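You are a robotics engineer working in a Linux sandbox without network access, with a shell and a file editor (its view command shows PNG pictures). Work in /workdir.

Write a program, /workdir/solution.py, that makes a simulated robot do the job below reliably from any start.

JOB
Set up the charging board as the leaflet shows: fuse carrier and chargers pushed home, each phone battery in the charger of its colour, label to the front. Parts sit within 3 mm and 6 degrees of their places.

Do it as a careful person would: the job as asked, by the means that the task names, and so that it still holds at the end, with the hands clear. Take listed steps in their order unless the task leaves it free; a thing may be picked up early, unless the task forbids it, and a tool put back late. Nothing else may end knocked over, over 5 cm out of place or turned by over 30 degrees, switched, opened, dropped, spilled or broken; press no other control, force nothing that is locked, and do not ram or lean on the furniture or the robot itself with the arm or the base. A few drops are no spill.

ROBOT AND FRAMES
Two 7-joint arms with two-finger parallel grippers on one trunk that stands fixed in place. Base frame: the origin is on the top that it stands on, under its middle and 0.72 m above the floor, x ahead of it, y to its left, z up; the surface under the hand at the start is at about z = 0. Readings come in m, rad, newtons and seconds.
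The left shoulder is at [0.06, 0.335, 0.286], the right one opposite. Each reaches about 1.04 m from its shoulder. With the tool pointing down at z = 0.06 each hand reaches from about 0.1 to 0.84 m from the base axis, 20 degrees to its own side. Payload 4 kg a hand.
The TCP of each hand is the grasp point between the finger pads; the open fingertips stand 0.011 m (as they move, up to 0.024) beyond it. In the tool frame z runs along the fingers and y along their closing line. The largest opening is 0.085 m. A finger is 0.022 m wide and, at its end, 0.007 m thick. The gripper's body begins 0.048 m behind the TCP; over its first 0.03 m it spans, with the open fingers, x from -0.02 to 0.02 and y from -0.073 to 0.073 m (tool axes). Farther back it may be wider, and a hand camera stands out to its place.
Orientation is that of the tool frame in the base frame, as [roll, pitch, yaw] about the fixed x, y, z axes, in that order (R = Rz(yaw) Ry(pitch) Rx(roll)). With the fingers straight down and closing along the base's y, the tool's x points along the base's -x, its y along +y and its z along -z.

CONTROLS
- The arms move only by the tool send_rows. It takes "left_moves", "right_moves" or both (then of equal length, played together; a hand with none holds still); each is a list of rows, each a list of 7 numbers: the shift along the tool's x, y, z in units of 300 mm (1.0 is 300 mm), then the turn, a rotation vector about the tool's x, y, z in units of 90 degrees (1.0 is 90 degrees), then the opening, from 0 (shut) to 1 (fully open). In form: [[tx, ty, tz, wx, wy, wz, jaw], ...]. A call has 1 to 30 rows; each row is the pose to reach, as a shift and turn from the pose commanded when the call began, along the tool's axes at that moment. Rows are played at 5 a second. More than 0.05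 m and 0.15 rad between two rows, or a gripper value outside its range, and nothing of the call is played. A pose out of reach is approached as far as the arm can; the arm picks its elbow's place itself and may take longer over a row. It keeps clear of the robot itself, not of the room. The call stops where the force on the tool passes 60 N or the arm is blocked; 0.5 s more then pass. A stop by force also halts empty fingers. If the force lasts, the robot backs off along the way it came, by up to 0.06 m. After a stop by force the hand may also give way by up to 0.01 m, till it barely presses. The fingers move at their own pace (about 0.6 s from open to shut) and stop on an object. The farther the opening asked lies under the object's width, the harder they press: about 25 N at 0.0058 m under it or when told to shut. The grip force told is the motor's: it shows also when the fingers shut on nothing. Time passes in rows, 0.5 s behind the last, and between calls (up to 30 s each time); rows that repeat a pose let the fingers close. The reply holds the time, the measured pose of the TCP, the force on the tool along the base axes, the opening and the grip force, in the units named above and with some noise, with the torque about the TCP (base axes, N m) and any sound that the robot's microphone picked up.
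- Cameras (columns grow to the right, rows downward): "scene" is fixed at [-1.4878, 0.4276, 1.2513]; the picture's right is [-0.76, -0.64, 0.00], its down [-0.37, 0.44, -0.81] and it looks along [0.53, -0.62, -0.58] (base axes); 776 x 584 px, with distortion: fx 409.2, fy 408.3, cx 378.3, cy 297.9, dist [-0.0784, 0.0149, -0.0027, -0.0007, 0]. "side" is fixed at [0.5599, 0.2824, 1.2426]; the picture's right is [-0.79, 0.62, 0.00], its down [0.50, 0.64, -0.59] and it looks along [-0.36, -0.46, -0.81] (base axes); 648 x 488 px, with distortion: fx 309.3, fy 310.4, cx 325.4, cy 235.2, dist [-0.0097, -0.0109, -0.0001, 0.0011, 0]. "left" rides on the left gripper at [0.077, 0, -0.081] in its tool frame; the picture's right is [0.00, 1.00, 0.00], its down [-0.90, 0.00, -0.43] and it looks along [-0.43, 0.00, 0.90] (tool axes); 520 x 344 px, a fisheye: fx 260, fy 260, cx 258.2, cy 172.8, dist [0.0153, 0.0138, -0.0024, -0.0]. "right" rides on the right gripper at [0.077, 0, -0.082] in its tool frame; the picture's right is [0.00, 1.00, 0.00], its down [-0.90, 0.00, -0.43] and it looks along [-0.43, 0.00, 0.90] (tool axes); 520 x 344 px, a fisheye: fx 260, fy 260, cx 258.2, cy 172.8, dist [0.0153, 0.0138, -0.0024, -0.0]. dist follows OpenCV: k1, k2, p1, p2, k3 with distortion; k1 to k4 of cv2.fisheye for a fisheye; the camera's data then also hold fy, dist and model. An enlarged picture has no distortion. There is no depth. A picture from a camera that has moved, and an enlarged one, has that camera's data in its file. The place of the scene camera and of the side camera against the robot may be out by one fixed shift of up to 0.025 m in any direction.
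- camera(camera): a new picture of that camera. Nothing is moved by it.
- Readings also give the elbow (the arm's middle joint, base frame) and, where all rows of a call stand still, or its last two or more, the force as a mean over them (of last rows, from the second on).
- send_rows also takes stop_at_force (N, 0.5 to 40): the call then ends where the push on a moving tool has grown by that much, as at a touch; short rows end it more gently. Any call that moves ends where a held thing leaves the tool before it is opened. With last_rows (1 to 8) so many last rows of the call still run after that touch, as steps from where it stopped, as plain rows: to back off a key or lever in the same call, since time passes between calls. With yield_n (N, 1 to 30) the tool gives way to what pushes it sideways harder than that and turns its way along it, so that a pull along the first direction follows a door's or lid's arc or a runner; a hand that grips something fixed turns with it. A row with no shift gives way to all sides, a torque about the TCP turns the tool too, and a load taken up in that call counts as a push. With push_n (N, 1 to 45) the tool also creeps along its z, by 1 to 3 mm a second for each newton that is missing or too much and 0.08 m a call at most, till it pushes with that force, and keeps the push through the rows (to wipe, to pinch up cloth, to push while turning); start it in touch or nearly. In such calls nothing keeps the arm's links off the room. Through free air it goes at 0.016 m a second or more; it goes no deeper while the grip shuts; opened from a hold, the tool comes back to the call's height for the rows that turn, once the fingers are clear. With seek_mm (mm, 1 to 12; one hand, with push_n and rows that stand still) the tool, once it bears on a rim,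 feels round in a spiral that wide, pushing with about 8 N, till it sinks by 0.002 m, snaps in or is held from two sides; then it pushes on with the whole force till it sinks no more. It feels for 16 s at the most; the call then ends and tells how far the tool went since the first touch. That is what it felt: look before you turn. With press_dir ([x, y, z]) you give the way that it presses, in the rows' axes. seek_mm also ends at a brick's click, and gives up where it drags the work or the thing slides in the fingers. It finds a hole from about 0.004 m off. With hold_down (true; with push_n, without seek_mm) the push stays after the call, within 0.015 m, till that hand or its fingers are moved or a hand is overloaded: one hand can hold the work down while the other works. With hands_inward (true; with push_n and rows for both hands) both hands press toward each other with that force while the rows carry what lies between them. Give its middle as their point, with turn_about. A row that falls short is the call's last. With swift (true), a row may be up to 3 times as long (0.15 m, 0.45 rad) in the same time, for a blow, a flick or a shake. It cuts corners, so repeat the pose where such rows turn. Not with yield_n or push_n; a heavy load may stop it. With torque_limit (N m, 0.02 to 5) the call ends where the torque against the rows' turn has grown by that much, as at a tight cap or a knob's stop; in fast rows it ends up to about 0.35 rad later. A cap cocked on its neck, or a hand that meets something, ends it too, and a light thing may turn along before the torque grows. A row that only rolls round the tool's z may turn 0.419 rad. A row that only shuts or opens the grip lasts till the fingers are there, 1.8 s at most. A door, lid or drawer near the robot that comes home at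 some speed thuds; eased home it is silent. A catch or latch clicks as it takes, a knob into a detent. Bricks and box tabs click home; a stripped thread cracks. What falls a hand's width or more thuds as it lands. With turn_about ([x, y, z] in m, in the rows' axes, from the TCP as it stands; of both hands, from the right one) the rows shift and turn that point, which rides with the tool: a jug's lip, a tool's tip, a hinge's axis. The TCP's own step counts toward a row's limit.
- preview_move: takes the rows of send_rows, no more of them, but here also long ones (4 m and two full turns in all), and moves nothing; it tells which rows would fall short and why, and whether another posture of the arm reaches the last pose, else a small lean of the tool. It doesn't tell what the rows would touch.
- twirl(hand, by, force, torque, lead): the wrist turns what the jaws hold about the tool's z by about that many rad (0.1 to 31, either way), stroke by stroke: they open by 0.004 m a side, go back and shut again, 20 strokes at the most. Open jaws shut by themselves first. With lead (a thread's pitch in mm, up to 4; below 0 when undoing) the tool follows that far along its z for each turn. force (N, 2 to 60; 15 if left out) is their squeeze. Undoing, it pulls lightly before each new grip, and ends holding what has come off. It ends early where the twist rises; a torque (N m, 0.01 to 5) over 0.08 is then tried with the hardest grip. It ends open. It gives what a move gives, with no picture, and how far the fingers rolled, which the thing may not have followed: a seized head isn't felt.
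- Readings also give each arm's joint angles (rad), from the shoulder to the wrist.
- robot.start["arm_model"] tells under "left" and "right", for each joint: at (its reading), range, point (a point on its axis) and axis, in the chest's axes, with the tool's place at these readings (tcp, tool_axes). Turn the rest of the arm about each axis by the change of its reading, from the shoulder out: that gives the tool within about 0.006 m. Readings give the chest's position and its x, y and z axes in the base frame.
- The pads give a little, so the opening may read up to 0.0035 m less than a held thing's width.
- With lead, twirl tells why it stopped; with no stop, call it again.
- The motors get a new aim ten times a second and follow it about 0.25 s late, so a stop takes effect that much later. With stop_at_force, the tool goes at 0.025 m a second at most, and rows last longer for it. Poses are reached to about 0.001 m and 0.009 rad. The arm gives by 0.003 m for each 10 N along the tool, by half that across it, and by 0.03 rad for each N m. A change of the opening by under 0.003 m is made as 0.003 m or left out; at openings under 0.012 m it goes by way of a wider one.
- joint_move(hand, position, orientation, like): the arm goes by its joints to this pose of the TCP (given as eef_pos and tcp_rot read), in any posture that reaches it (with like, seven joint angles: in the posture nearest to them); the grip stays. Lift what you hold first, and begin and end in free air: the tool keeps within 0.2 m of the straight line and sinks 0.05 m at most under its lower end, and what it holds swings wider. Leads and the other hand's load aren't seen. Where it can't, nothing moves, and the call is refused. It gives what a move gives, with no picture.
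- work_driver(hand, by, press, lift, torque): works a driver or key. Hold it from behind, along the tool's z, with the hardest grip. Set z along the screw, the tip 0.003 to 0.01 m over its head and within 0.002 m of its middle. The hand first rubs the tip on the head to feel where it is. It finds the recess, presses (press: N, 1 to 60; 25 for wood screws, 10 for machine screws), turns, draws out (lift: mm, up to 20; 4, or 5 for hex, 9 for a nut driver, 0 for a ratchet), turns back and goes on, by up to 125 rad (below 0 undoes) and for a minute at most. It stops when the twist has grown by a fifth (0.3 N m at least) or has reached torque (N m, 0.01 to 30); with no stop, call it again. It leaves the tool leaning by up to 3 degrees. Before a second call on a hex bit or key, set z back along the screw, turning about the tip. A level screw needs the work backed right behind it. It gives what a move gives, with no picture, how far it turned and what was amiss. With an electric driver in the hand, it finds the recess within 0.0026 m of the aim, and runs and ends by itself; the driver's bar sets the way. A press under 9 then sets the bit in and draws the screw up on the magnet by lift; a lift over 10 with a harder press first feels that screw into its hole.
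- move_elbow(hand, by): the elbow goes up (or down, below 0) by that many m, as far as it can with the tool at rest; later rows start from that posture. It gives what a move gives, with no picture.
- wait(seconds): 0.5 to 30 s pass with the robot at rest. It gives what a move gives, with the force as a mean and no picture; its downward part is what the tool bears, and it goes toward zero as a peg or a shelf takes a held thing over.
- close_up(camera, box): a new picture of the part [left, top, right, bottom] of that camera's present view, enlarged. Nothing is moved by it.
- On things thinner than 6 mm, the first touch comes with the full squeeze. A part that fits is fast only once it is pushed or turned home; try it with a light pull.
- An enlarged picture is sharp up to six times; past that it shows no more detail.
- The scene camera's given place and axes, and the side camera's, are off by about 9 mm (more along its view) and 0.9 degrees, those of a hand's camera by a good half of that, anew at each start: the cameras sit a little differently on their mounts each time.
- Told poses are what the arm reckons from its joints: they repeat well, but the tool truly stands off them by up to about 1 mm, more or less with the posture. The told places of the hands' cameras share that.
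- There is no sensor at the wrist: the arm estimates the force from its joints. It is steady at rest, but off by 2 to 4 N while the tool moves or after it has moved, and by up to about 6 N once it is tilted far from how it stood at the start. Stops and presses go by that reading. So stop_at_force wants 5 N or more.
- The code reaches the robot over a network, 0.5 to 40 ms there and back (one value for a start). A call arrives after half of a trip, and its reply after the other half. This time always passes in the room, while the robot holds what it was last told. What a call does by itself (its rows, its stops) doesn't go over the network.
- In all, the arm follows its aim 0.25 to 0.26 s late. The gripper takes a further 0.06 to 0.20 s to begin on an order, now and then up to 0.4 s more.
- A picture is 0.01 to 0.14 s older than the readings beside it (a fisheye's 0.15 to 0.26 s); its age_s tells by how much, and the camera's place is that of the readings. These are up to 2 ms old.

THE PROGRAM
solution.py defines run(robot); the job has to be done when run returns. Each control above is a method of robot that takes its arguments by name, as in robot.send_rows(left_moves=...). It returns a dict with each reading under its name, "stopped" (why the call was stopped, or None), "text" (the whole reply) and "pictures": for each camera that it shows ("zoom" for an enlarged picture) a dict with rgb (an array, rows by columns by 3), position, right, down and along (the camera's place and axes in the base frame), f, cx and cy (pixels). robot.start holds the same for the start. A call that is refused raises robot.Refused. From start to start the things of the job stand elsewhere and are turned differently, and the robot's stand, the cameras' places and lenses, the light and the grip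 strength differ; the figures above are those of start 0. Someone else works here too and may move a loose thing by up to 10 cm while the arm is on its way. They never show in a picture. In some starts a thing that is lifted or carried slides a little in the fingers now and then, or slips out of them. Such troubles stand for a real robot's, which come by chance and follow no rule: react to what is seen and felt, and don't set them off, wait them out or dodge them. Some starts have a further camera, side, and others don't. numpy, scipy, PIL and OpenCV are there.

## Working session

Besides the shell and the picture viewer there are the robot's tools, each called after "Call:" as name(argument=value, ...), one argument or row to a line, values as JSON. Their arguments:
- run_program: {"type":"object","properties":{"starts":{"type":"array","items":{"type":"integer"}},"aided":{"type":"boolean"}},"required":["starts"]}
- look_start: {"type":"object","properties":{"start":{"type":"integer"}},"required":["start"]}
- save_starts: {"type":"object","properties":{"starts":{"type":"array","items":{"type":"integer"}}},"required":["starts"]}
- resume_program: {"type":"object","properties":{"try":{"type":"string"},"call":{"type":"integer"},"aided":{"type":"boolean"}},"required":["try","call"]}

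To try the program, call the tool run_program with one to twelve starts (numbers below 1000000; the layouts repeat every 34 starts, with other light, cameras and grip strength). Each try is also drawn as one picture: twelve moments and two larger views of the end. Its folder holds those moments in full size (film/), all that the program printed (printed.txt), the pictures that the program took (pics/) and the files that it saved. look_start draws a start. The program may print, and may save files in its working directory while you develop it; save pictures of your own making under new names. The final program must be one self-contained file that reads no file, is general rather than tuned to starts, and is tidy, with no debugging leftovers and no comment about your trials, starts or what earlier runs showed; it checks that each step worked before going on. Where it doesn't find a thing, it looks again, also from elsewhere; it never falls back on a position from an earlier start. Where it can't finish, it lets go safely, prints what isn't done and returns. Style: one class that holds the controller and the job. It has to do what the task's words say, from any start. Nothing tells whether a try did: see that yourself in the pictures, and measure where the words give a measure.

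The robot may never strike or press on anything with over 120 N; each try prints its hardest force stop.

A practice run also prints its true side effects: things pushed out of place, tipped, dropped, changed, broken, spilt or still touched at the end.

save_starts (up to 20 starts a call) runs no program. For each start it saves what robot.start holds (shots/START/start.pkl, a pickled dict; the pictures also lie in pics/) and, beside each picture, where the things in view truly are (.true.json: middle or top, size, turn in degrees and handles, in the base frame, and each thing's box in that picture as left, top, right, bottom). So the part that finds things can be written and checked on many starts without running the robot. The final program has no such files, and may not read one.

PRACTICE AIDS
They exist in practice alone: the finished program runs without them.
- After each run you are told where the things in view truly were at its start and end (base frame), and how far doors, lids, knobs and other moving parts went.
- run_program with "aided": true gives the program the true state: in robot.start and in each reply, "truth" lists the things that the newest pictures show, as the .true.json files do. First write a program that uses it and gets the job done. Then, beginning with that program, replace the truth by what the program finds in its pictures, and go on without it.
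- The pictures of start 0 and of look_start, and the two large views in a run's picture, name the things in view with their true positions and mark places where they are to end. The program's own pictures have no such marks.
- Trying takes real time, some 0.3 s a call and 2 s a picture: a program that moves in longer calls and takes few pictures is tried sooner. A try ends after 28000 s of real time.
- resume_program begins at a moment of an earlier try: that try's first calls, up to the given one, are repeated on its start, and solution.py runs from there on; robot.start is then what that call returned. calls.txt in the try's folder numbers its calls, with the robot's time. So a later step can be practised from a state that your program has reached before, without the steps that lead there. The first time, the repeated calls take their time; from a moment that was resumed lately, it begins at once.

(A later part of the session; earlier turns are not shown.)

```bash
cd /workdir && ls && ls dev runs 2>/dev/null | head -80 && wc -l dev/main.py && sed -n 1,420p dev/main.py
```

```text
dev
lst.py
lst2.py
pics
runs
shots
solution.py
start0
dev:
aided0.py
ba0.py
ba1.py
base.py
build.sh
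c.sh
cal.pkl
core0.py
data.py
drops.py
e
ed.py
ex2.py
ex3.py
ex4.py
grid.py
ik0.py
inj.py
main.py
main_v1.py
main_v2.py
mont.py
off.py
poses.pkl
s.sh
t_bias.py
t_cal.py
t_cal2.py
t_col.py
t_dims.py
t_fit.py
t_fuse.py
t_grip.py
t_plan.py
t_plan2.py
t_rect.py
t_score.py
t_seat.py
t_sur.py
t_x.py
v0.py
v1.py
wrap.py

runs:
004_start7
005_start7
006_start0
007_start0
008_start20
009_start20
015_start15
015_start19
015_start3
015_start6
016_start20
017_start20
018_start20
019_start0
019_start1
019_start6
020_start1
020_start11
020_start13
020_start3
021_start11
021_start15
021_start26
021_start31
021_start9
022_start10
022_start12
022_start14
022_start16
022_start18
022_start4
023_start23
023_start30
024_start24
1225 dev/main.py
"""Sets up the charging board: the fuse carrier, the chargers, then a phone battery in each charger.

Poses are 4 x 4 matrices in the base frame. A box is the matrix that maps the cube of corners
(+-1, +-1, +-1) onto it. With all in place, the frames of the strip and of the parts have x away
from the robot and z up. A step that did not work raises RuntimeError.
"""
from itertools import permutations, product
from types import SimpleNamespace

import cv2
import numpy as np
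from numpy.linalg import inv, norm
from scipy.optimize import least_squares
from scipy.spatial import ConvexHull, cKDTree
from scipy.spatial.transform import Rotation

MM = 0.001
X, Y, Z = np.eye(3)
AXES = (X, -X, Y, -Y, Z, -Z)
CUBE = np.array([[*corner, 1] for corner in product((-1, 1), repeat=3)]).T
NOTHING = np.empty((0, 4, 4))

# The robot.
SIDES = {'left': 1, 'right': -1}
DOWN = np.diag([-1.0, 1.0, -1.0])
OPEN = 85 * MM
UPPER_ARM, FOREARM, HAND = 0.4208, 0.3145, 0.3095
JOINT_LIMITS = np.array([3.054, 2.199, 3.054, 2.53, 3.054, 2.042, 3.054])

# The kit. The strip's frame lies on its top face, in the middle socket.
STEP_ORDER = ('yellow', 'red', 'orange', 'blue', 'green')
PAINTS = {'red': (1, 12, 0.42), 'orange': (24, 8, 0.6), 'yellow': (48, 11, 0.48),
          'green': (128, 30, 0.32), 'blue': (222, 16, 0.38)}  # hue, its spread, least vividness
PITCH = 66 * MM
STRIP_HEIGHT, MAT_HEIGHT = 50 * MM, 12 * MM
PIN_PLACES = ((-11.1, -11.1), (-11.1, 11.1), (11.1, 0))
HOLES = np.array([[x, y + 66 * k, 0] for k in range(-2, 3) for x, y in PIN_PLACES]
                 + [[0.3, -186, 0]]) * MM
SCREWS = np.array([[x, y, 0] for x in (-29.6, 30.4) for y in (-207, 167)]) * MM

# The job.
ATTEMPTS = 12
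HEADROOM = 25 * MM
SURE, RECOGNISED, GLIMPSED = 0.5, 0.33, 0.25  # scores of a model's fit to pictures
DETOUR_COST, FAIR_COST, WORST_COST = 4, 20, 100


# ------------------------------------------------------------------------------------ geometry

def unit(vectors):
    return vectors / np.maximum(norm(vectors, axis=-1, keepdims=True), 1e-12)


def dot(first, second):
    return np.sum(first * second, axis=-1)


def ramp(value, low, high):
    return np.clip((value - low) / (high - low), 0, 1)


def turn(vector):
    return Rotation.from_rotvec(vector).as_matrix()


def righting(up):
    """The least turn that makes this direction point up."""
    return turn(unit(np.cross(up, Z) + 1e-9 * X) * np.arccos(np.clip(up[2], -1, 1)))


def turn_vector(pose):
    return Rotation.from_matrix(pose[..., :3, :3]).as_rotvec()


def frame(rotation=np.eye(3), place=(0, 0, 0)):
    pose = np.eye(4)
    pose[:3, :3], pose[:3, 3] = rotation, place
    return pose


def shifted(pose, shift):
    return frame(place=shift) @ pose


def flat(pose, height):
    """An upright pose at this height, with the place and the heading of the given one."""
    return frame(turn(Z * np.arctan2(pose[1, 0], pose[0, 0])), [*pose[:2, 3], height])


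def nudged(pose, step):
    return pose @ frame(turn(step[3:]), step[:3])


def carry(pose, points):
    return np.asarray(points) @ pose[:3, :3].T + pose[:3, 3]


def apart(first, second):
    """Distance and angle between two poses."""
    return norm(first[:3, 3] - second[:3, 3]), norm(turn_vector(inv(first) @ second))


def twist(start, goal):
    """The part of the turn from start to goal that is about the tool's own axis."""
    *_, z, w = Rotation.from_matrix((inv(start) @ goal)[:3, :3]).as_quat(canonical=True)
    return 2 * np.arctan2(z, w)


def between(start, goal, stride=0.04):
    """Poses up to the goal, a row apart."""
    swing, shift = turn_vector(inv(start) @ goal), goal[:3, 3] - start[:3, 3]
    count = int(max(norm(shift) / stride, norm(swing) / 0.12)) + 1
    return np.array([shifted(start @ frame(turn(swing * s)), shift * s)
                     for s in np.arange(1, count + 1) / count])


def box(centre, size):
    """A box from its centre and size in mm."""
    return frame(np.diag(size) * MM / 2, np.multiply(centre, MM))


def corners(boxes):
    return np.swapaxes(boxes[..., :3, :] @ CUBE, -1, -2)


def heights(boxes):
    return corners(boxes)[..., 2]


def gaps(first, second):
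    """The gap between each box of one set and each of another, along their separating axes."""
    a, b = np.broadcast_arrays(first[:, None, :3], second[None, :, :3])
    edges = np.swapaxes(np.concatenate([a[..., :3], b[..., :3]], axis=-1), -1, -2)
    crossed = np.cross(edges[..., :3, None, :], edges[..., None, 3:, :])
    axes = unit(np.concatenate([edges, crossed.reshape(*a.shape[:2], 9, 3) + 1e-9], axis=-2))
    extent = np.abs(axes @ np.swapaxes(edges, -1, -2)).sum(axis=-1)
    return (np.abs(axes @ (a[..., 3:] - b[..., 3:]))[..., 0] - extent).max(axis=-1)


def entries(boxes, eye, points):
    """The share of the way from the eye to each point at which each box is entered, or infinity."""
    inverse = inv(boxes)[:, :3]
    heading = inverse[..., :3] @ (points - eye).T + 1e-12
    middle, span = -(inverse @ np.r_[eye, 1])[..., None] / heading, 1 / np.abs(heading)
    enter, leave = (middle - span).max(axis=1), (middle + span).min(axis=1)
    return np.where((0 < enter) & (enter < leave), enter, np.inf).T


# --------------------------------------------------------------------------------- arm and hand

def posture(hand, tool):
    """Joint angles for tool poses, with the elbow up and a little out, and how awkward they are."""
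    side, swivel = SIDES[hand], np.linspace(-0.55, 1.55, 15)[:, None]
    closing, fingers, place = (tool[..., None, :3, column] for column in (1, 2, 3))
    wrist = place - HAND * fingers - [0.06, 0.333 * side, 0.286]
    span, line = norm(wrist, axis=-1, keepdims=True), unit(wrist)
    along = (UPPER_ARM ** 2 - FOREARM ** 2 + span ** 2) / (2 * span)
    up = unit(Z - line[..., 2:] * line)
    outward = np.cos(swivel) * up + np.sin(swivel) * side * np.cross(up, line)
    elbow = along * line + np.sqrt(np.maximum(UPPER_ARM ** 2 - along ** 2, 1e-6)) * outward
    upper, fore = unit(elbow), unit(wrist - elbow)
    hinges = [unit(np.cross(a, b)) for a, b in ((Z, upper), (upper, fore), (fore, fingers))]
    angles = [-side * np.arctan2(upper[..., 1], upper[..., 0])]
    links = (Z, upper, fore, fingers)
    for before, link, first, second in zip(links, links[1:], hinges, hinges[1:] + [-closing]):
        angles += [np.arccos(np.clip(dot(before, link), -1, 1)),
                   side * np.arctan2(dot(np.cross(first, second), link), dot(first, second))]
    angles = np.stack(angles, axis=-1)
    room = JOINT_LIMITS - np.abs(angles)
    cost = ((swivel[:, 0] - 0.35) ** 2 + 20 * np.sum(np.maximum(0, 0.3 - room) ** 2, axis=-1)
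            + 30 * np.maximum(0, 0.5 - angles[..., 5]) ** 2 + 3 * ramp(span[..., 0], 0.68, 0.725))
    cost += 1000 * ((room.min(axis=-1) < 0.03) | (span[..., 0] > 0.725))
    best = np.argmin(cost, axis=-1)[..., None, None]
    return np.take_along_axis(angles, best, axis=-2)[..., 0, :], cost.min(axis=-1)


def strain(hand, tools):
    """The cost of working at these tool poses: by lean, heading, posture and the other arm's room."""
    lean = np.arccos(np.clip(-tools[:, 2, 2], -1, 1))
    wrists = tools[:, :3, 3] - HAND / 2 * tools[:, :3, 2]
    cost, usable = np.full(len(tools), np.inf), (lean < 1.1) & (SIDES[hand] * wrists[:, 1] > -0.22)
    low = tools[usable]
    angles, awkward = posture(hand, np.array([low, shifted(low, Z * 0.15)]))
    wraps = np.ptp(angles[..., 6], axis=0) > np.pi
    cost[usable] = ((lean[usable] / 0.55) ** 2 + 1.6 * (1 + low[:, 0, 0]) + awkward.max(axis=0) / 2
                    + 2 * FAIR_COST * wraps)
    return cost


def fingertip(opening):
    """How far the fingertips stand beyond the grasp point."""
    return np.interp(opening / MM, [0, 22, 34, 46, 54, 85], [24, 24, 23, 21.5, 20, 11]) * MM


def gripper(opening, closed_to=None):
    """Boxes of the hand in the tool frame, with the fingertips as far out as they get on closing."""
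    half, tip = opening / 2 / MM, fingertip(closed_to or opening) / MM
    blocks = [((69, 0, -120), (64, 60, 96)), ((-3, 0, -200), (90, 96, 236)),
              ((0, 0, -63), (40, 146, 30))]
    for side in (1, -1):
        blocks += [((0, side * (half + 3.5), tip - 19), (22, 7, 38)),
                   ((0, side * (half + 10), tip - 26), (14, 6.5, 40)),
                   ((0, side * (half + 13), tip - 58), (30, 26, 26))]
    return np.array([box(*block) for block in blocks])


# ------------------------------------------------------------------------------------ the parts

def resting_ups(boxes):
    """The directions that can point up while a part stands or lies on a level top."""
    planes = np.unique(ConvexHull(corners(boxes).reshape(-1, 3)).equations.round(5) + 0.0, axis=0)
    inside = (planes[:, :3] * planes[:, 3:]) @ planes[:, :3].T - planes[:, 3] > MM
    return np.unique(np.r_[-planes[inside.sum(axis=1) == len(planes) - 1, :3] + 0.0, [Z]], axis=0)


def kind_of_part(blocks, **facts):
    """A model from blocks (centre, size and edge radius in mm, whether in the part's colour)."""
    edges = []
    for index, (centre, size, radius, _) in enumerate(blocks):
        core = np.array(size) / 2 - radius
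        for along, a, b in ((X, Y, Z), (Y, Z, X), (Z, X, Y)):
            count = min(round(core @ along / 1.3), 10)
            for s, t, i in product((1, -1), (1, -1), range(count)):
                point = centre + core * (s * a + t * b + along * (2 * i + 1 - count) / count * 0.92)
                edges.append([*point * MM, *along, *s * a, *t * b, radius * MM, index])
    points, along, first, second, radius, owner = np.split(np.array(edges), [3, 6, 9, 12, 13], axis=1)
    solid = np.array([box(centre, size) for centre, size, _, _ in blocks if min(size) > 1])
    return SimpleNamespace(
        boxes=np.array([box(centre, size) for centre, size, _, _ in blocks]),
        cores=np.array([box(centre, np.subtract(size, r / 2)) for centre, size, r, _ in blocks]),
        solid=solid, ups=resting_ups(solid),
        painted=np.array([block[3] for block in blocks]), points=points, along=along,
        faces=(first, second), radius=radius, owner=owner[:, 0].astype(int), **facts)


# bulk: size of its patch of colour; plain: its least score from close by; sunk: below this a stand
# may hide it; rim, entry: this far short of home it stands on its seat's rim, and has entered;
# push: force that seats it; headings: ways round that it enters.
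FUSE = kind_of_part(
    [((0, 0, 0), (15.8, 21.8, 14), 1.5, True), ((0, 0, -16), (6, 6, 18), 2.9, False)],
    bulk=17 * MM, plain=0.2, sunk=7.5 * MM, rim=17 * MM, entry=13 * MM, push=30, headings=8)
CHARGER = kind_of_part(
    [((0, 0, 0), (54, 46, 22), 3, True), ((8, 0, 18), (13.6, 41.9, 14), 0, True),
     ((8, 0, 23.6), (6.2, 34.4, 0.1), 0, True), ((11.1, 0, -22.5), (8, 4, 23), 0, False),
     ((-11.1, 11.1, -20), (4, 6.4, 18), 0, False), ((-11.1, -11.1, -20), (4, 6.4, 18), 0, False)],
    bulk=44 * MM, plain=0.45, sunk=12 * MM, rim=23 * MM, entry=13 * MM, push=30, headings=1)
BATTERY = kind_of_part(
    [((0, 0, 0), (5.8, 34, 53), 1.2, True), ((-2.9, 0, 7.5), (0.1, 29.3, 31.6), 0, False)],
    bulk=36 * MM, plain=0.5, sunk=10 * MM, rim=14 * MM, entry=8 * MM, push=10, headings=2)


def pinches(kind, pose):
    """Ways to pinch a part as it lies: tool pose and way out in its frame, width and cost."""
    found, patch = [], np.array(list(product(np.linspace(-0.96, 0.96, 25), repeat=2)))
    for block, closing in product(kind.solid, AXES):
        centre, half = block[:3, 3], np.diag(block)[:3]
        if half.min() < 2.5 * MM or abs(closing @ pose[2, :3]) > 0.7:
            continue
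        up = max((axis for axis in AXES if axis @ closing == 0), key=pose[2, :3].dot)
        across = np.cross(closing, up)
        thick, tall, broad = np.abs([closing, up, across]) @ half
        face = centre + patch @ [up * tall, across * broad]
        depths = np.unique(np.minimum(np.array([5, 8, 11, 14, 18, 23, 29]) * MM, 2 * tall + 2 * MM))
        for lean, depth, shift in product(np.radians(np.arange(-60, 61, 15)), depths,
                                          np.linspace(-0.9, 0.9, 7) * (broad + 5 * MM)):
            along = np.sin(lean) * across - np.cos(lean) * up
            rotation = np.c_[np.cross(closing, along), closing, along]
            tip = centre + up * (tall - depth + 11 * MM * abs(np.sin(lean))) + across * shift
            local = (face - tip) @ rotation
            touched = (np.abs(local[:, 0]) < 11 * MM) & (np.abs(local[:, 2] + 0.02) < 0.018)
            area = touched.mean() * 4 * tall * broad / MM ** 2
            if area > 10:
                off_axis = norm([*face[touched, :2].mean(axis=0), local[touched, 0].mean()])
                found.append(SimpleNamespace(
                    tool=frame(rotation, tip - along * fingertip(2 * thick)), up=up, width=2 * thick,
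                    cost=(250 / area) ** 0.6 + (off_axis / (10 * MM)) ** 2))
    return found


def crowding(pinch, openings, obstacles):
    """For each opening, the cost of the hand's nearness to obstacles given in the part's frame."""
    hands = pinch.tool @ np.array([gripper(opening, pinch.width) for opening in openings])
    hands = np.stack([hands, shifted(hands, pinch.up * 12 * MM)], axis=1).reshape(-1, 4, 4)
    room = gaps(hands, obstacles).reshape(len(openings), -1, len(obstacles)).min(axis=1)
    return np.sum(np.where(room > 0.8 * MM, (2.2 * MM / np.maximum(room, 1e-6)) ** 2, np.inf), axis=1)


# ------------------------------------------------------------------------------------- pictures

def project(view, points):
    local = carry(inv(view.eye), points)
    return local[..., :2] / np.maximum(local[..., 2:], 1e-3) * view.f + view.centre


def on_level(view, pixels, height):
    """Where the rays through these pixels meet a level plane."""
    flat = (np.reshape(pixels, (-1, 2)) - view.centre) / view.f
    rays = np.c_[flat, np.ones(len(flat))] @ view.eye[:3, :3].T
    return view.eye[:3, 3] + rays * (height - view.eye[2, 3]) / np.minimum(rays[:, 2:], -0.05)


def sample(view, layer, points):
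    """The values of a layer of a picture at a table of points."""
    pixels = project(view, points).astype(np.float32)
    return cv2.remap(layer, pixels, None, cv2.INTER_LINEAR, borderMode=cv2.BORDER_REPLICATE)


def in_sight(view, points, others=NOTHING):
    """Which points lie in the picture, hidden neither by the fingers nor by the other boxes."""
    eye, pixels = view.eye[:3, 3], project(view, points)
    free = entries(np.r_[view.fingers, others], eye, points).min(axis=1)
    inside = np.all((pixels > 4) & (pixels < np.array(view.rgb.shape[1::-1]) - 5), axis=1)
    return inside & (free > 1 - 3 * MM / norm(points - eye, axis=1))


def likeness(view, colour):
    """For each pixel, how well it shows this colour, from 0 to 1."""
    if colour not in view.layers:
        smooth = cv2.GaussianBlur(view.rgb, (0, 0), 0.8)
        hue, saturation, value = cv2.split(cv2.cvtColor(smooth, cv2.COLOR_RGB2HSV))
        if colour == 'black':
            small = cv2.resize(value * 255, None, fx=0.25, fy=0.25, interpolation=cv2.INTER_AREA)
            ground = cv2.medianBlur(small.astype(np.uint8), 2 * int(9 * MM * view.scale) + 3) / 255
            darkness = ramp(value / (cv2.resize(ground, value.shape[::-1]) + 0.01), 0.8, 0.55)
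            like = darkness * ramp(saturation, 0.6, 0.4)
        else:
            middle, spread, vivid = PAINTS[colour]
            like = (ramp(np.abs((hue - middle + 180) % 360 - 180), spread + 4, spread - 2)
                    * ramp(saturation + 0.2 * value - vivid, 0, 0.17) * ramp(value, 0.04, 0.1))
        view.layers[colour] = like.astype(np.float32)
    return view.layers[colour]


def dark_spots(view):
    """Pixels of small dark marks on a bright ground."""
    grey = cv2.GaussianBlur(view.rgb.mean(axis=2), (0, 0), 0.7)
    size = int(14 * MM * view.scale) | 1
    depth = 1 - grey / (cv2.morphologyEx(grey, cv2.MORPH_CLOSE, np.ones((size, size))) + 1e-3)
    _, labels, stats, _ = cv2.connectedComponentsWithStats((depth > 0.25).astype(np.uint8))
    spots = []
    for index, (left, top, wide, high, area) in enumerate(stats[1:], 1):
        border = min(left, top, grey.shape[1] - left - wide, grey.shape[0] - top - high)
        compact = area > 0.4 * wide * high and max(wide, high) < 4 * min(wide, high)
        if border > 2 and compact and 8 < area / (view.scale * MM) ** 2 < 160:
            window = np.s_[top - 2:top + high + 2, left - 2:left + wide + 2]
            near = cv2.dilate((labels[window] == index).astype(np.uint8), np.ones((5, 5))) > 0
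            weight = ramp(depth[window] / np.percentile(depth[window][near], 85), 0.3, 0.8) * near
            moments = cv2.moments(weight.astype(np.float32))
            spots.append(np.array([moments['m10'], moments['m01']]) / moments['m00']
                         + [left - 2, top - 2])
    return np.reshape(spots, (-1, 2))


def match_strip(view, height):
    """How many of the strip's holes and screws a picture shows, and the strip's pose by them."""
    seen = on_level(view, dark_spots(view), height) @ [1, 1j, 0]
    marks = np.r_[HOLES, SCREWS] @ [1, 1j, 0]
    a, b = np.nonzero(np.triu(np.abs(marks[:, None] - marks) > 0.15))
    factor = (seen[:, None, None] - seen[None, :, None]) / (marks[a] - marks[b])
    first, second, pair = np.nonzero(np.abs(np.abs(factor) - 1) < 0.12)
    if not len(first):
        return 0, None
    factor = factor[first, second, pair]
    origin = seen[first] - factor * marks[a[pair]]
    placed = origin[:, None] + factor[:, None] * marks
    miss, _ = cKDTree(np.c_[seen.real, seen.imag]).query(
        np.stack([placed.real, placed.imag], axis=-1), distance_upper_bound=4 * MM)
    votes = np.sum(1 - ramp(miss, 0, 4 * MM) ** 2, axis=1)
    best, eye = np.argmax(votes), view.eye[:3, 3]
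    place = eye + ([origin[best].real, origin[best].imag, height] - eye) / abs(factor[best])
    return votes[best], frame(turn(Z * np.angle(factor[best])), place)


def match_holes(view, strip, slack, others=NOTHING):
    """Holes of the strip and their pixels, all off their expected places by about the same shift."""
    spots, holes = dark_spots(view), HOLES
    if len(others):
        holes = HOLES[in_sight(view, carry(strip, HOLES), others)]
    offset = carry(inv(strip), on_level(view, spots, strip[2, 3]))[:, None] - holes
    spot, hole = np.nonzero(norm(offset, axis=2) < slack)
    if len(spot):
        offset = offset[spot, hole]
        agree = 1 - ramp(norm(offset[:, None] - offset, axis=2), 0, slack / 4) ** 2
        keep = agree[np.argmax(agree.sum(axis=1) - norm(offset, axis=1) / slack)] > 0
        spot, hole = spot[keep], hole[keep]
    return holes[hole], spots[spot]


def adjust(views, strip):
    """The camera's error on its mount and the strip's pose that explain the holes in all pictures."""
    told, matches, step = [view.eye for view in views], [], np.zeros(10)

    def unpack(step):
        return nudged(np.eye(4), step[:6]), nudged(strip, np.r_[step[6:9], 0, 0, step[9]])

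    def misses(step):
        (error, board), sways = unpack(step), step[10:].reshape(-1, 6)
        terms = [step[:6] / np.repeat([0.02, 0.04], 3), (sways / np.repeat([0.0008, 0.003], 3)).ravel()]
        for view, eye, (holes, spots), sway in zip(views, told, matches, sways):
            view.eye = nudged(eye, sway) @ error
            terms.append((project(view, carry(board, holes)) - spots).ravel() / view.scale / (0.1 * MM))
        return np.concatenate(terms)

    for view in views:
        error, board = unpack(step)
        view.eye = view.eye @ error
        matches.append(match_holes(view, board, 22 * MM))
        step = least_squares(misses, np.r_[step, np.zeros(6)], loss='soft_l1', x_scale=MM, ftol=1e-3).x
    fit = least_squares(misses, step, loss='cauchy', x_scale=MM, f_scale=2, ftol=1e-4)
    if sum(len(holes) >= 3 for holes, _ in matches) < 6 or np.median(np.abs(fit.fun)) > 3:
        raise RuntimeError('the pictures of the strip do not agree')
    return unpack(fit.x)


def find_tube(views, floor):
    """Where two pictures agree on the bore of the fuse carrier's empty tube, or None."""
    first, second = (on_level(view, dark_spots(view), floor + 18 * MM)[:, :2] for view in views)
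    return next((tuple((a + b) / 2) for a, b in product(first, second) if norm(a - b) < 2 * MM), None)
```

```bash
cd /workdir && sed -n 420,830p dev/main.py
```

```text
def read_row(view):
    """The colours of the evenly spaced chargers in the leaflet's drawing, left to right, or None."""
    places, colours = [], []
    for colour in PAINTS:
        mask = cv2.morphologyEx(likeness(view, colour), cv2.MORPH_OPEN, np.ones((3, 3))) > 0.3
        mask = cv2.morphologyEx(mask.astype(np.uint8), cv2.MORPH_CLOSE, np.ones((5, 5)))
        _, _, stats, centres = cv2.connectedComponentsWithStats(mask)
        for area, centre in zip(stats[1:, 4] / (view.scale * MM) ** 2, centres[1:]):
            if 10 < area < 250:
                places.append(centre)
                colours.append(colour)
    row, least, places = None, 0.15, np.array(places)
    for left, right in permutations(places, 2):
        pitch = norm(right - left) / 4
        if (left - right)[0] > 3.5 * pitch and 6 * MM < pitch / view.scale < 25 * MM:
            miss = norm(np.linspace(left, right, 5)[:, None] - places, axis=2) / pitch
            found = [colours[index] for index in miss.argmin(axis=1)]
            if len(set(found)) == 5 and miss.min(axis=1).max() < least:
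                row, least = found, miss.min(axis=1).max()
    return row


def outline(part, pose, view, others):
    """Points on the edges of a part that a picture shows, their normals, and which bound its colour."""
    kind, eye = part.kind, carry(inv(pose), view.eye[:3, 3])
    ray, (a, b) = unit(kind.points - eye), kind.faces
    normal = unit(np.cross(kind.along, ray))
    normal *= np.sign(dot(normal, a + b))[:, None]
    rim = (dot(normal, a) >= 0) & (dot(normal, b) >= 0)
    keep = rim | (dot(ray, a) < -0.1) & (dot(ray, b) < -0.1) & (kind.radius[:, 0] < 1.3 * MM)
    points = (kind.points + kind.radius * np.where(rim[:, None], normal, (a + b) * 0.707))[keep]
    normal, rim, owner = normal[keep], rim[keep], kind.owner[keep]
    enter = entries(kind.cores, eye, points)
    enter[np.arange(len(points)), owner] = np.inf
    beside = entries(kind.cores[kind.painted], eye, points + normal * 1.2 * MM).min(axis=1)
    outer = rim & kind.painted[owner] & np.isinf(beside)
    points, normal = carry(pose, points), normal @ pose[:3, :3].T
    seen = (enter.min(axis=1) > 1 - 2 * MM / norm(eye)) & in_sight(view, points, others)
    if abs(pose[2, 2]) > 0.9 and not part.held:
        seen &= points[:, 2] > pose[2, 3] - kind.sunk
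    return points[seen], normal[seen], outer[seen]


def find_edges(view, colour, points, normal, outer, reach):
    """How far along its normal the picture's edge lies from each point, its weight and its merit."""
    if (colour, reach) not in view.layers:
        stack = np.dstack([np.log(view.rgb + 0.08), likeness(view, colour)])
        view.layers[colour, reach] = cv2.GaussianBlur(stack, (0, 0), max(0.6, reach * view.scale / 10))
    taps, each = np.linspace(-1, 1, 15), np.arange(len(points))
    profile = sample(view, view.layers[colour, reach],
                     points[:, None] + normal[:, None] * taps[:, None] * reach)
    change = profile[:, :-2] - profile[:, 2:]
    contrast, like = norm(change[..., :3], axis=2), np.pad(profile[..., 3], ((0, 0), (2, 2)), 'edge')
    fall = np.maximum(0, like[:, :-6] - like[:, 6:])
    if reach > 2.5 * MM:
        strength = np.where(outer[:, None], np.maximum(0, change[..., 3]), contrast * 0.3)
    else:
        strength = contrast * np.where(outer[:, None], 0.3 + 1.5 * fall, 1)
    best = np.argmax((strength * np.exp(-taps[1:-1] ** 2))[:, 1:-1], axis=1) + 1
    before, peak, after = (strength[each, best + i] for i in (-1, 0, 1))
    fraction = np.clip((after - before) / np.maximum(4 * peak - 2 * before - 2 * after, 1e-6), -0.7, 0.7)
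    weight = ramp(peak, 0.03, 0.2) * (peak >= 0.9 * np.maximum(before, after))
    merit = weight * np.where(outer, ramp(fall[each, best], 0, 0.3), 1)
    return (taps[best + 1] + fraction / 7) * reach, weight, merit


def stiffness(axes, shifts, turns):
    """Weights that hold a fit to its start, from the likely shifts (mm) and turns (degrees)."""
    spread = np.r_[np.multiply(shifts, MM), np.radians(turns)]
    both = np.kron(np.eye(2), axes[:3, :3])
    return both * (0.6 * MM / spread) ** 2 @ both.T


FREE, ON_FLOOR = np.zeros((6, 6)), stiffness(np.eye(4), (20, 20, 0.05), (0.1, 0.1, 60))
FINE = (4, 4, 2, 2, 1.2, 1.2)
STAGES = ((20, (16, 8, 4)), (6, FINE[:4]), (1, FINE))


def refine(part, views, start, reaches, others, hold=np.zeros((6, 6))):
    """Moves a part's model onto the edges within these reaches (mm). Gives a score and the pose."""
    pose, damping = start, np.diag(np.repeat([0.3, 0.3 * 0.02 ** 2], 3))
    for reach in np.multiply(reaches, MM):
        table = []
        for view in views:
            points, normal, outer = outline(part, pose, view, others)
            if len(points) > 4:
                table.append(np.c_[normal, np.cross(points - pose[:3, 3], normal), np.where(outer, 1, 0.5),
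                                   np.transpose(find_edges(view, part.colour, points, normal, outer, reach))])
        if not table:
            return 0.0, pose
        table = np.concatenate(table)
        slopes, (share, offset, weight, merit) = table[:, :6], table[:, 6:].T
        drift, step = np.r_[(pose - start)[:3, 3], turn_vector(pose @ inv(start))], np.zeros(6)
        for _ in range(4):
            trusted = slopes.T * share * weight / (1 + ((offset - slopes @ step) / (0.2 * reach)) ** 2)
            step = np.linalg.solve(trusted @ slopes + damping + hold, trusted @ offset - hold @ drift)
        pose = frame(turn(step[3:]) @ pose[:3, :3], pose[:3, 3] + step[:3])
    close = np.exp(-((offset - slopes @ step) / (0.3 * reach)) ** 2)
    return np.sum(close * merit * share) / (share.sum() + 4), pose


def paint_match(part, views, pose, others):
    """The share of a part's faces that show its colour, or its label, where the model has them."""
    inner = carry(pose @ part.kind.boxes[0], list(product(np.linspace(-0.8, 0.8, 5), repeat=3)))
    matches = []
    for view in views:
        eye = view.eye[:3, 3]
        enter = entries(pose @ part.kind.boxes, eye, inner)
        points = eye + (inner - eye) * np.minimum(enter.min(axis=1, keepdims=True), 1)
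        like = sample(view, likeness(view, part.colour), points[None])[0]
        match = np.where(part.kind.painted[enter.argmin(axis=1)], like, 1 - like)
        matches += list(match[in_sight(view, points, others)])
    return sum(matches) / (0.8 * len(matches) + 0.2 * len(views) * len(inner))


def settled(kind, pose):
    """The nearest pose in which a part can stand or lie."""
    up = max(kind.ups @ pose[:3, :3].T, key=Z.dot)
    return frame(righting(up) @ pose[:3, :3], pose[:3, 3])


def recognise(part, views, place, others, ground):
    """Tries a part's model about a place, lying and turned every way. Gives a score and the pose."""
    def judged(score, pose, slack):
        heart = pose @ part.kind.boxes[:1] @ frame(np.eye(3) * 0.3)
        sinking = -gaps(pose @ part.kind.cores, ground).min()
        floating = gaps(pose @ part.kind.solid, others).min(initial=1)
        return (score * (0.3 + 0.7 * paint_match(part, views, pose, others))
                * (gaps(heart, others).min(initial=1) > 0)
                * ramp(sinking, 3 * slack + 4 * MM, slack + 2 * MM)
                * (1 - 0.3 * ramp(floating, slack + 8 * MM, slack + 16 * MM))
                * (1 - 0.12 * ramp(apart(pose, settled(part.kind, pose))[1], 0.02, 0.1))), pose

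    def starts(pose):
        level = settled(part.kind, pose)
        drop = gaps(level @ part.kind.solid, ground).min()
        if abs(drop) > 12 * MM:
            return [(pose, FREE), (level, FREE)]
        return [(pose, FREE), (shifted(level, -Z * drop), ON_FLOOR)]

    poses = [frame(turn(Z * heading * np.pi / 6) @ righting(up), place)
             for up in part.kind.ups for heading in range(12)]
    poses = [start for pose in poses for start in starts(pose)]
    for keep, reaches in STAGES:
        fits = [judged(*refine(part, views, pose, reaches, others, hold), reaches[-1] * MM)
                for pose, hold in poses]
        fits.sort(key=lambda fit: -fit[0])
        poses = [start for _, pose in fits[:keep] for start in starts(pose)]
    return fits[0]


def likely_places(part, views, xs, ys, floor, twin):
    """Places in an area where the pictures agree on a patch of the part's colour, the best first."""
    levels = floor + np.array([-7, 5, 15, 28, 40, 55, 70, 85, 100]) * MM
    grid = np.stack(np.meshgrid(xs, ys, levels), axis=-1).reshape(len(ys), -1, 3)
    points, total, count = grid.reshape(-1, 3), 0, 0
    for view in views:
        like, size = likeness(view, part.colour).copy(), int(part.kind.bulk * view.scale)
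        for hull in project(view, corners(np.r_[view.fingers, twin])).clip(-5000, 5000):
            cv2.fillConvexPoly(like, cv2.convexHull(hull.astype(np.int32)), 0)
        if part.kind is BATTERY:
            like = cv2.morphologyEx(like, cv2.MORPH_CLOSE, np.ones((size, size)))
        patch = cv2.blur(like, (size, size)) - 2 * cv2.blur(like, (3 * size, 3 * size))
        seen = in_sight(view, points)
        total, count = total + np.sqrt(sample(view, patch, grid).clip(0)).ravel() * seen, count + seen
    votes, places = total / (count + 0.5) * (count > 1), []
    while len(places) < 5 and votes.max() > 0.15:
        places.append(points[votes.argmax()])
        votes[norm((points - places[-1]) * [1, 1, 0.4], axis=1) < 1.3 * part.kind.bulk] = 0
    return places


def by_its_word(views, pose):
    """The fuse carrier's pose, turned over or round if the word on its head is seen to ask for it."""
    word = cv2.putText(np.zeros((70, 200), np.uint8), 'FUSE', (8, 56), cv2.FONT_HERSHEY_SIMPLEX, 2, 255, 8)
    left, top, wide, high = cv2.boundingRect(word)
    word = cv2.resize(word[top:top + high, left:left + wide], (62, 18), interpolation=cv2.INTER_AREA)
    word = cv2.GaussianBlur(word.astype(np.float32), (0, 0), 1)
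    down, right = np.mgrid[-15:16, -37:38] * MM / 4
    face = np.dstack([-down, -right, np.full(down.shape, 7 * MM)])

    def legibility(pose):
        return max((cv2.matchTemplate(sample(view, view.rgb.mean(axis=2), carry(pose, face)), word,
                                      cv2.TM_CCOEFF_NORMED).max()
                    for view in views if unit(carry(inv(pose), view.eye[:3, 3]))[2] > 0.4), default=0)

    best = max((pose @ frame(turn(axis * np.pi)) for axis in (0 * Z, X, Y, Z)), key=legibility)
    return best if legibility(best) > 0.55 else pose


# -------------------------------------------------------------------------- controller and job

class BoardSetter:
    """Works with one hand at a time, and looks through that hand's camera."""

    def __init__(self, robot):
        self.robot, self.state = robot, robot.start
        self.setbacks = (RuntimeError, robot.Refused)
        self.cameras = {}
        for self.hand in SIDES:
            picture = robot.camera(camera=self.hand)['pictures'][self.hand]
            self.cameras[self.hand] = SimpleNamespace(
                mount=inv(self.tool) @ self.told_eye(picture), error=np.eye(4), f=picture['f'],
                centre=np.array([picture['cx'], picture['cy']]), size=picture['rgb'].shape[1::-1],
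                tint=np.ones(3, np.float32))
        self.jaw, self.load = OPEN, None
        self.strip, self.row, self.stands, self.tube = None, None, [], None
        self.floor, self.ground = MAT_HEIGHT, NOTHING
        self.fuse = self.new_part('fuse carrier', FUSE, 'black')
        self.chargers = [self.new_part(f'{colour} charger', CHARGER, colour) for colour in STEP_ORDER]
        self.batteries = [self.new_part(f'{host.colour} phone battery', BATTERY, host.colour, host)
                          for host in self.chargers]
        self.parts = [self.fuse, *self.chargers, *self.batteries]

    @staticmethod
    def new_part(name, kind, colour, host=None):
        return SimpleNamespace(name=name, kind=kind, colour=colour, host=host, pose=None,
                               guess=None, tried=[], held=False, pushed=False, done=False)

    @staticmethod
    def told_eye(picture):
        axes = np.transpose([picture['right'], picture['down'], picture['along']])
        return frame(axes, picture['position'])

    # What is known of the robot and of the table.

    @property
    def tool(self):
        rotation = Rotation.from_euler('xyz', self.state[f'{self.hand}_tcp_rot'])
        return frame(rotation.as_matrix(), self.state[f'{self.hand}_eef_pos'])

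    @property
    def width(self):
        return self.state[f'{self.hand}_grip_width']

    def things(self, without=None):
        """Boxes of all that is known to be on the table. The ground may be brushed, so it lies low."""
        boxes = [*shifted(self.ground, -Z * 1.3 * MM), *self.stands]
        if self.tube:
            boxes += [frame(turn(Z * k * np.pi / 4), [*self.tube, self.floor]) @ box((0, 0, 9), (14.8, 6.2, 18))
                      for k in range(4)]
        if self.strip is not None:
            boxes += [self.strip @ box((0.3, -20, -16), (76, 388, 32)),
                      self.strip @ box((-2, -20, -41), (110, 430, 18))]
        for part in self.parts:
            if part is not without and part.pose is not None and not part.held:
                boxes += list(part.pose @ part.kind.solid)
        return np.reshape(boxes, (-1, 4, 4))

    def things_near(self, place, part, reach=0.08):
        boxes = self.things(part)
        return boxes[gaps(frame(np.eye(3) * reach, place)[None], boxes)[0] < 0]

    def ceiling(self):
        """The height above which the hand and its load may go anywhere."""
        unseen = any(part.pose is None for part in self.parts)
        top = heights(self.things()).max(initial=self.floor + STRIP_HEIGHT)
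        return top + HEADROOM + 0.03 * unseen

    def carried(self):
        """Boxes of the load."""
        return self.tool @ inv(self.load.tool) @ self.load.part.kind.solid if self.load else NOTHING

    def overhang(self, tools):
        """How far the hand and its load hang below the grasp point at these poses."""
        boxes = np.r_[gripper(self.width), inv(self.tool) @ self.carried()]
        return -(tools[..., 2, :3] @ corners(boxes).reshape(-1, 3).T).min()

    def home(self, part):
        if part.host:
            return self.home(part.host) @ frame(place=(8 * MM, 0, 37.5 * MM))
        if part is self.fuse:
            return self.strip @ frame(place=HOLES[-1] + Z * 8 * MM)
        return self.strip @ frame(place=(0, (2 - self.row.index(part.colour)) * PITCH, 11 * MM))

    # Moving.

    def rows(self, poses):
        steps = inv(self.tool) @ poses
        return np.c_[steps[:, :3, 3] / 0.3, turn_vector(steps) / (np.pi / 2),
                     np.full(len(steps), self.jaw / OPEN)].tolist()

    def send(self, rows, **options):
        self.state = self.robot.send_rows(**{f'{self.hand}_moves': rows}, **options)
        self.check_load()

    def check_load(self):
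        if self.load and (self.width < self.load.width - 5 * MM
                          or 'left the tool' in (self.state['stopped'] or '')):
            part = self.load.part
            self.forget_load()
            part.pose, part.guess = None, np.r_[self.tool[:2, 3], self.floor + 0.02]
            raise RuntimeError('it slipped out of the fingers')

    def forget_load(self):
        part = self.load.part
        part.pose, part.held, self.load = self.tool @ inv(self.load.tool), False, None

    def stay(self, count=1, **options):
        self.send([[0, 0, 0, 0, 0, 0, self.jaw / OPEN]] * count, **options)

    def set_jaw(self, opening):
        self.jaw = opening
        self.stay()

    def follow(self, poses, slack=8 * MM):
        for first in range(0, len(poses), 24):
            stretch = poses[first:first + 24]
            self.send(self.rows(np.r_[stretch, stretch[-1:]]))
            distance, angle = apart(self.tool, stretch[-1])
            if max(distance, 0.13 * angle) > slack:
                raise RuntimeError(f'the arm fell short ({self.state["stopped"]})')

    def glide(self, goal, stride=0.04, slack=8 * MM):
        if np.any(np.greater(apart(self.tool, goal), (2 * MM, 0.015))):
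            self.follow(between(self.tool, goal, stride), slack)

    def feel(self, goal, back=np.zeros(3)):
        """Lines up at an offset from the goal, then goes slowly toward it and stops at a touch."""
        start = shifted(goal, back) if back.any() else self.tool
        path = np.r_[between(self.tool, start, stride=0.01), between(start, goal, stride=0.01)]
        self.send(self.rows(path[:30]), stop_at_force=8)

    def lower(self, goal):
        """Lines up over the goal and feels its way down to a little below it."""
        self.feel(shifted(goal, -Z * 3 * MM), Z * (self.tool[2, 3] - goal[2, 3] + 3 * MM))

    def rise(self, height):
        self.glide(shifted(self.tool, Z * max(0, height - self.tool[2, 3])), slack=HEADROOM)

    def lift_off(self):
        """Goes straight up in one row, which also takes up what the arm has given under a push."""
        self.send(self.rows([shifted(self.tool, Z * 0.04)] * 2))

    def push_down(self, force, rows=8, **options):
        """Pushes a little toward the shoulder, because the arm strays outward as it gives."""
        inward = unit(([0.06, 0.333 * SIDES[self.hand], 0] - self.tool[:3, 3]) * [1, 1, 0])
        way = unit(0.12 * inward - Z) @ self.tool[:3, :3]
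        self.stay(rows, push_n=force, press_dir=way.tolist(), **options)

    def swing_to(self, goal):
        """Goes by the joints into the arm's usual posture, if need be by way of the parking place."""
        def swing(pose):
            self.state = self.robot.joint_move(
                hand=self.hand, position=pose[:3, 3].tolist(), like=posture(self.hand, pose)[0].tolist(),
                orientation=Rotation.from_matrix(pose[:3, :3]).as_euler('xyz').tolist())
            self.check_load()

        try:
            swing(goal)
        except self.robot.Refused:
            swing(self.parking_place())
            swing(goal)

    def travel(self, goal, jaw=None):
        """Goes up to the ceiling, across, and down to the goal."""
        start = self.tool
        wrist = self.state[f'{self.hand}_joint angles'][6] + SIDES[self.hand] * twist(start, goal)
        level = self.ceiling() + self.overhang(np.r_[[start], between(start, goal)])
        self.rise(level)
        self.jaw = self.jaw if jaw is None else jaw
        path = between(self.tool, shifted(goal, Z * max(0, level - goal[2, 3])))
        rows = self.rows(np.r_[path[::len(path) // 24 + 1], [path[-1], goal]])
        if (abs(wrist - posture(self.hand, goal)[0][6]) > np.pi
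                or 'fall short' in self.robot.preview_move(**{f'{self.hand}_moves': rows})['text']):
            level = self.ceiling() + 0.14
            self.rise(level)
            self.swing_to(shifted(goal, Z * max(0, level - goal[2, 3])))
        else:
            self.follow(path)
        self.glide(goal)

    def parking_place(self):
        return frame(turn(Z * 0.4 * SIDES[self.hand]) @ DOWN, (0.4, 0.38 * SIDES[self.hand], 0.3))

    def use(self, hand):
        """Parks the other hand, if that one was at work."""
        if hand != self.hand:
            self.travel(self.parking_place(), OPEN)
            self.hand = hand

    def use_hand_near(self, place):
        if place[1] * SIDES[self.hand] < -0.16 * ramp(place[0], 0.6, 0.48):
            self.use('left' if place[1] > 0 else 'right')

    # Looking.

    def snap(self, point, radius):
        """An enlarged picture of what lies about a point, taken with the arm at rest."""
        self.state = self.robot.wait(seconds=0.5)
        camera = self.cameras[self.hand]
        local = carry(inv(self.tool @ camera.mount @ camera.error), point)
        middle = camera.centre + camera.f * np.arctan2(norm(local[:2]), local[2]) * unit(local[:2])
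        half = camera.f * radius / norm(local)
        part = np.clip([middle - half, middle + half], 0, np.subtract(camera.size, 1))
        picture = self.robot.close_up(camera=self.hand, box=part.ravel().tolist())['pictures']['zoom']
        return SimpleNamespace(
            rgb=np.minimum(np.float32(picture['rgb']) / 255 / camera.tint, 1), layers={},
            eye=self.told_eye(picture) @ camera.error,
            f=picture['f'], centre=np.array([picture['cx'], picture['cy']]),
            scale=picture['f'] / local[2], fingers=self.tool @ gripper(self.width)[2:])

    def look(self, point, offset, radius, rotation=DOWN):
        """A picture from the given offset, or from higher up where the hand cannot go there."""
        camera, offset = self.cameras[self.hand], np.array(offset)
        goal = frame(rotation, point + offset - rotation @ camera.mount[:3, 3])
        lacking = self.ceiling() - heights(goal @ gripper(OPEN)).min()
        goal = shifted(goal, offset / offset[2] * max(0, lacking))
        goal = min((shifted(goal, Z * lift) for lift in np.arange(6) * 0.03),
                   key=lambda pose: max(1, posture(self.hand, pose)[1]) + pose[2, 3])
```

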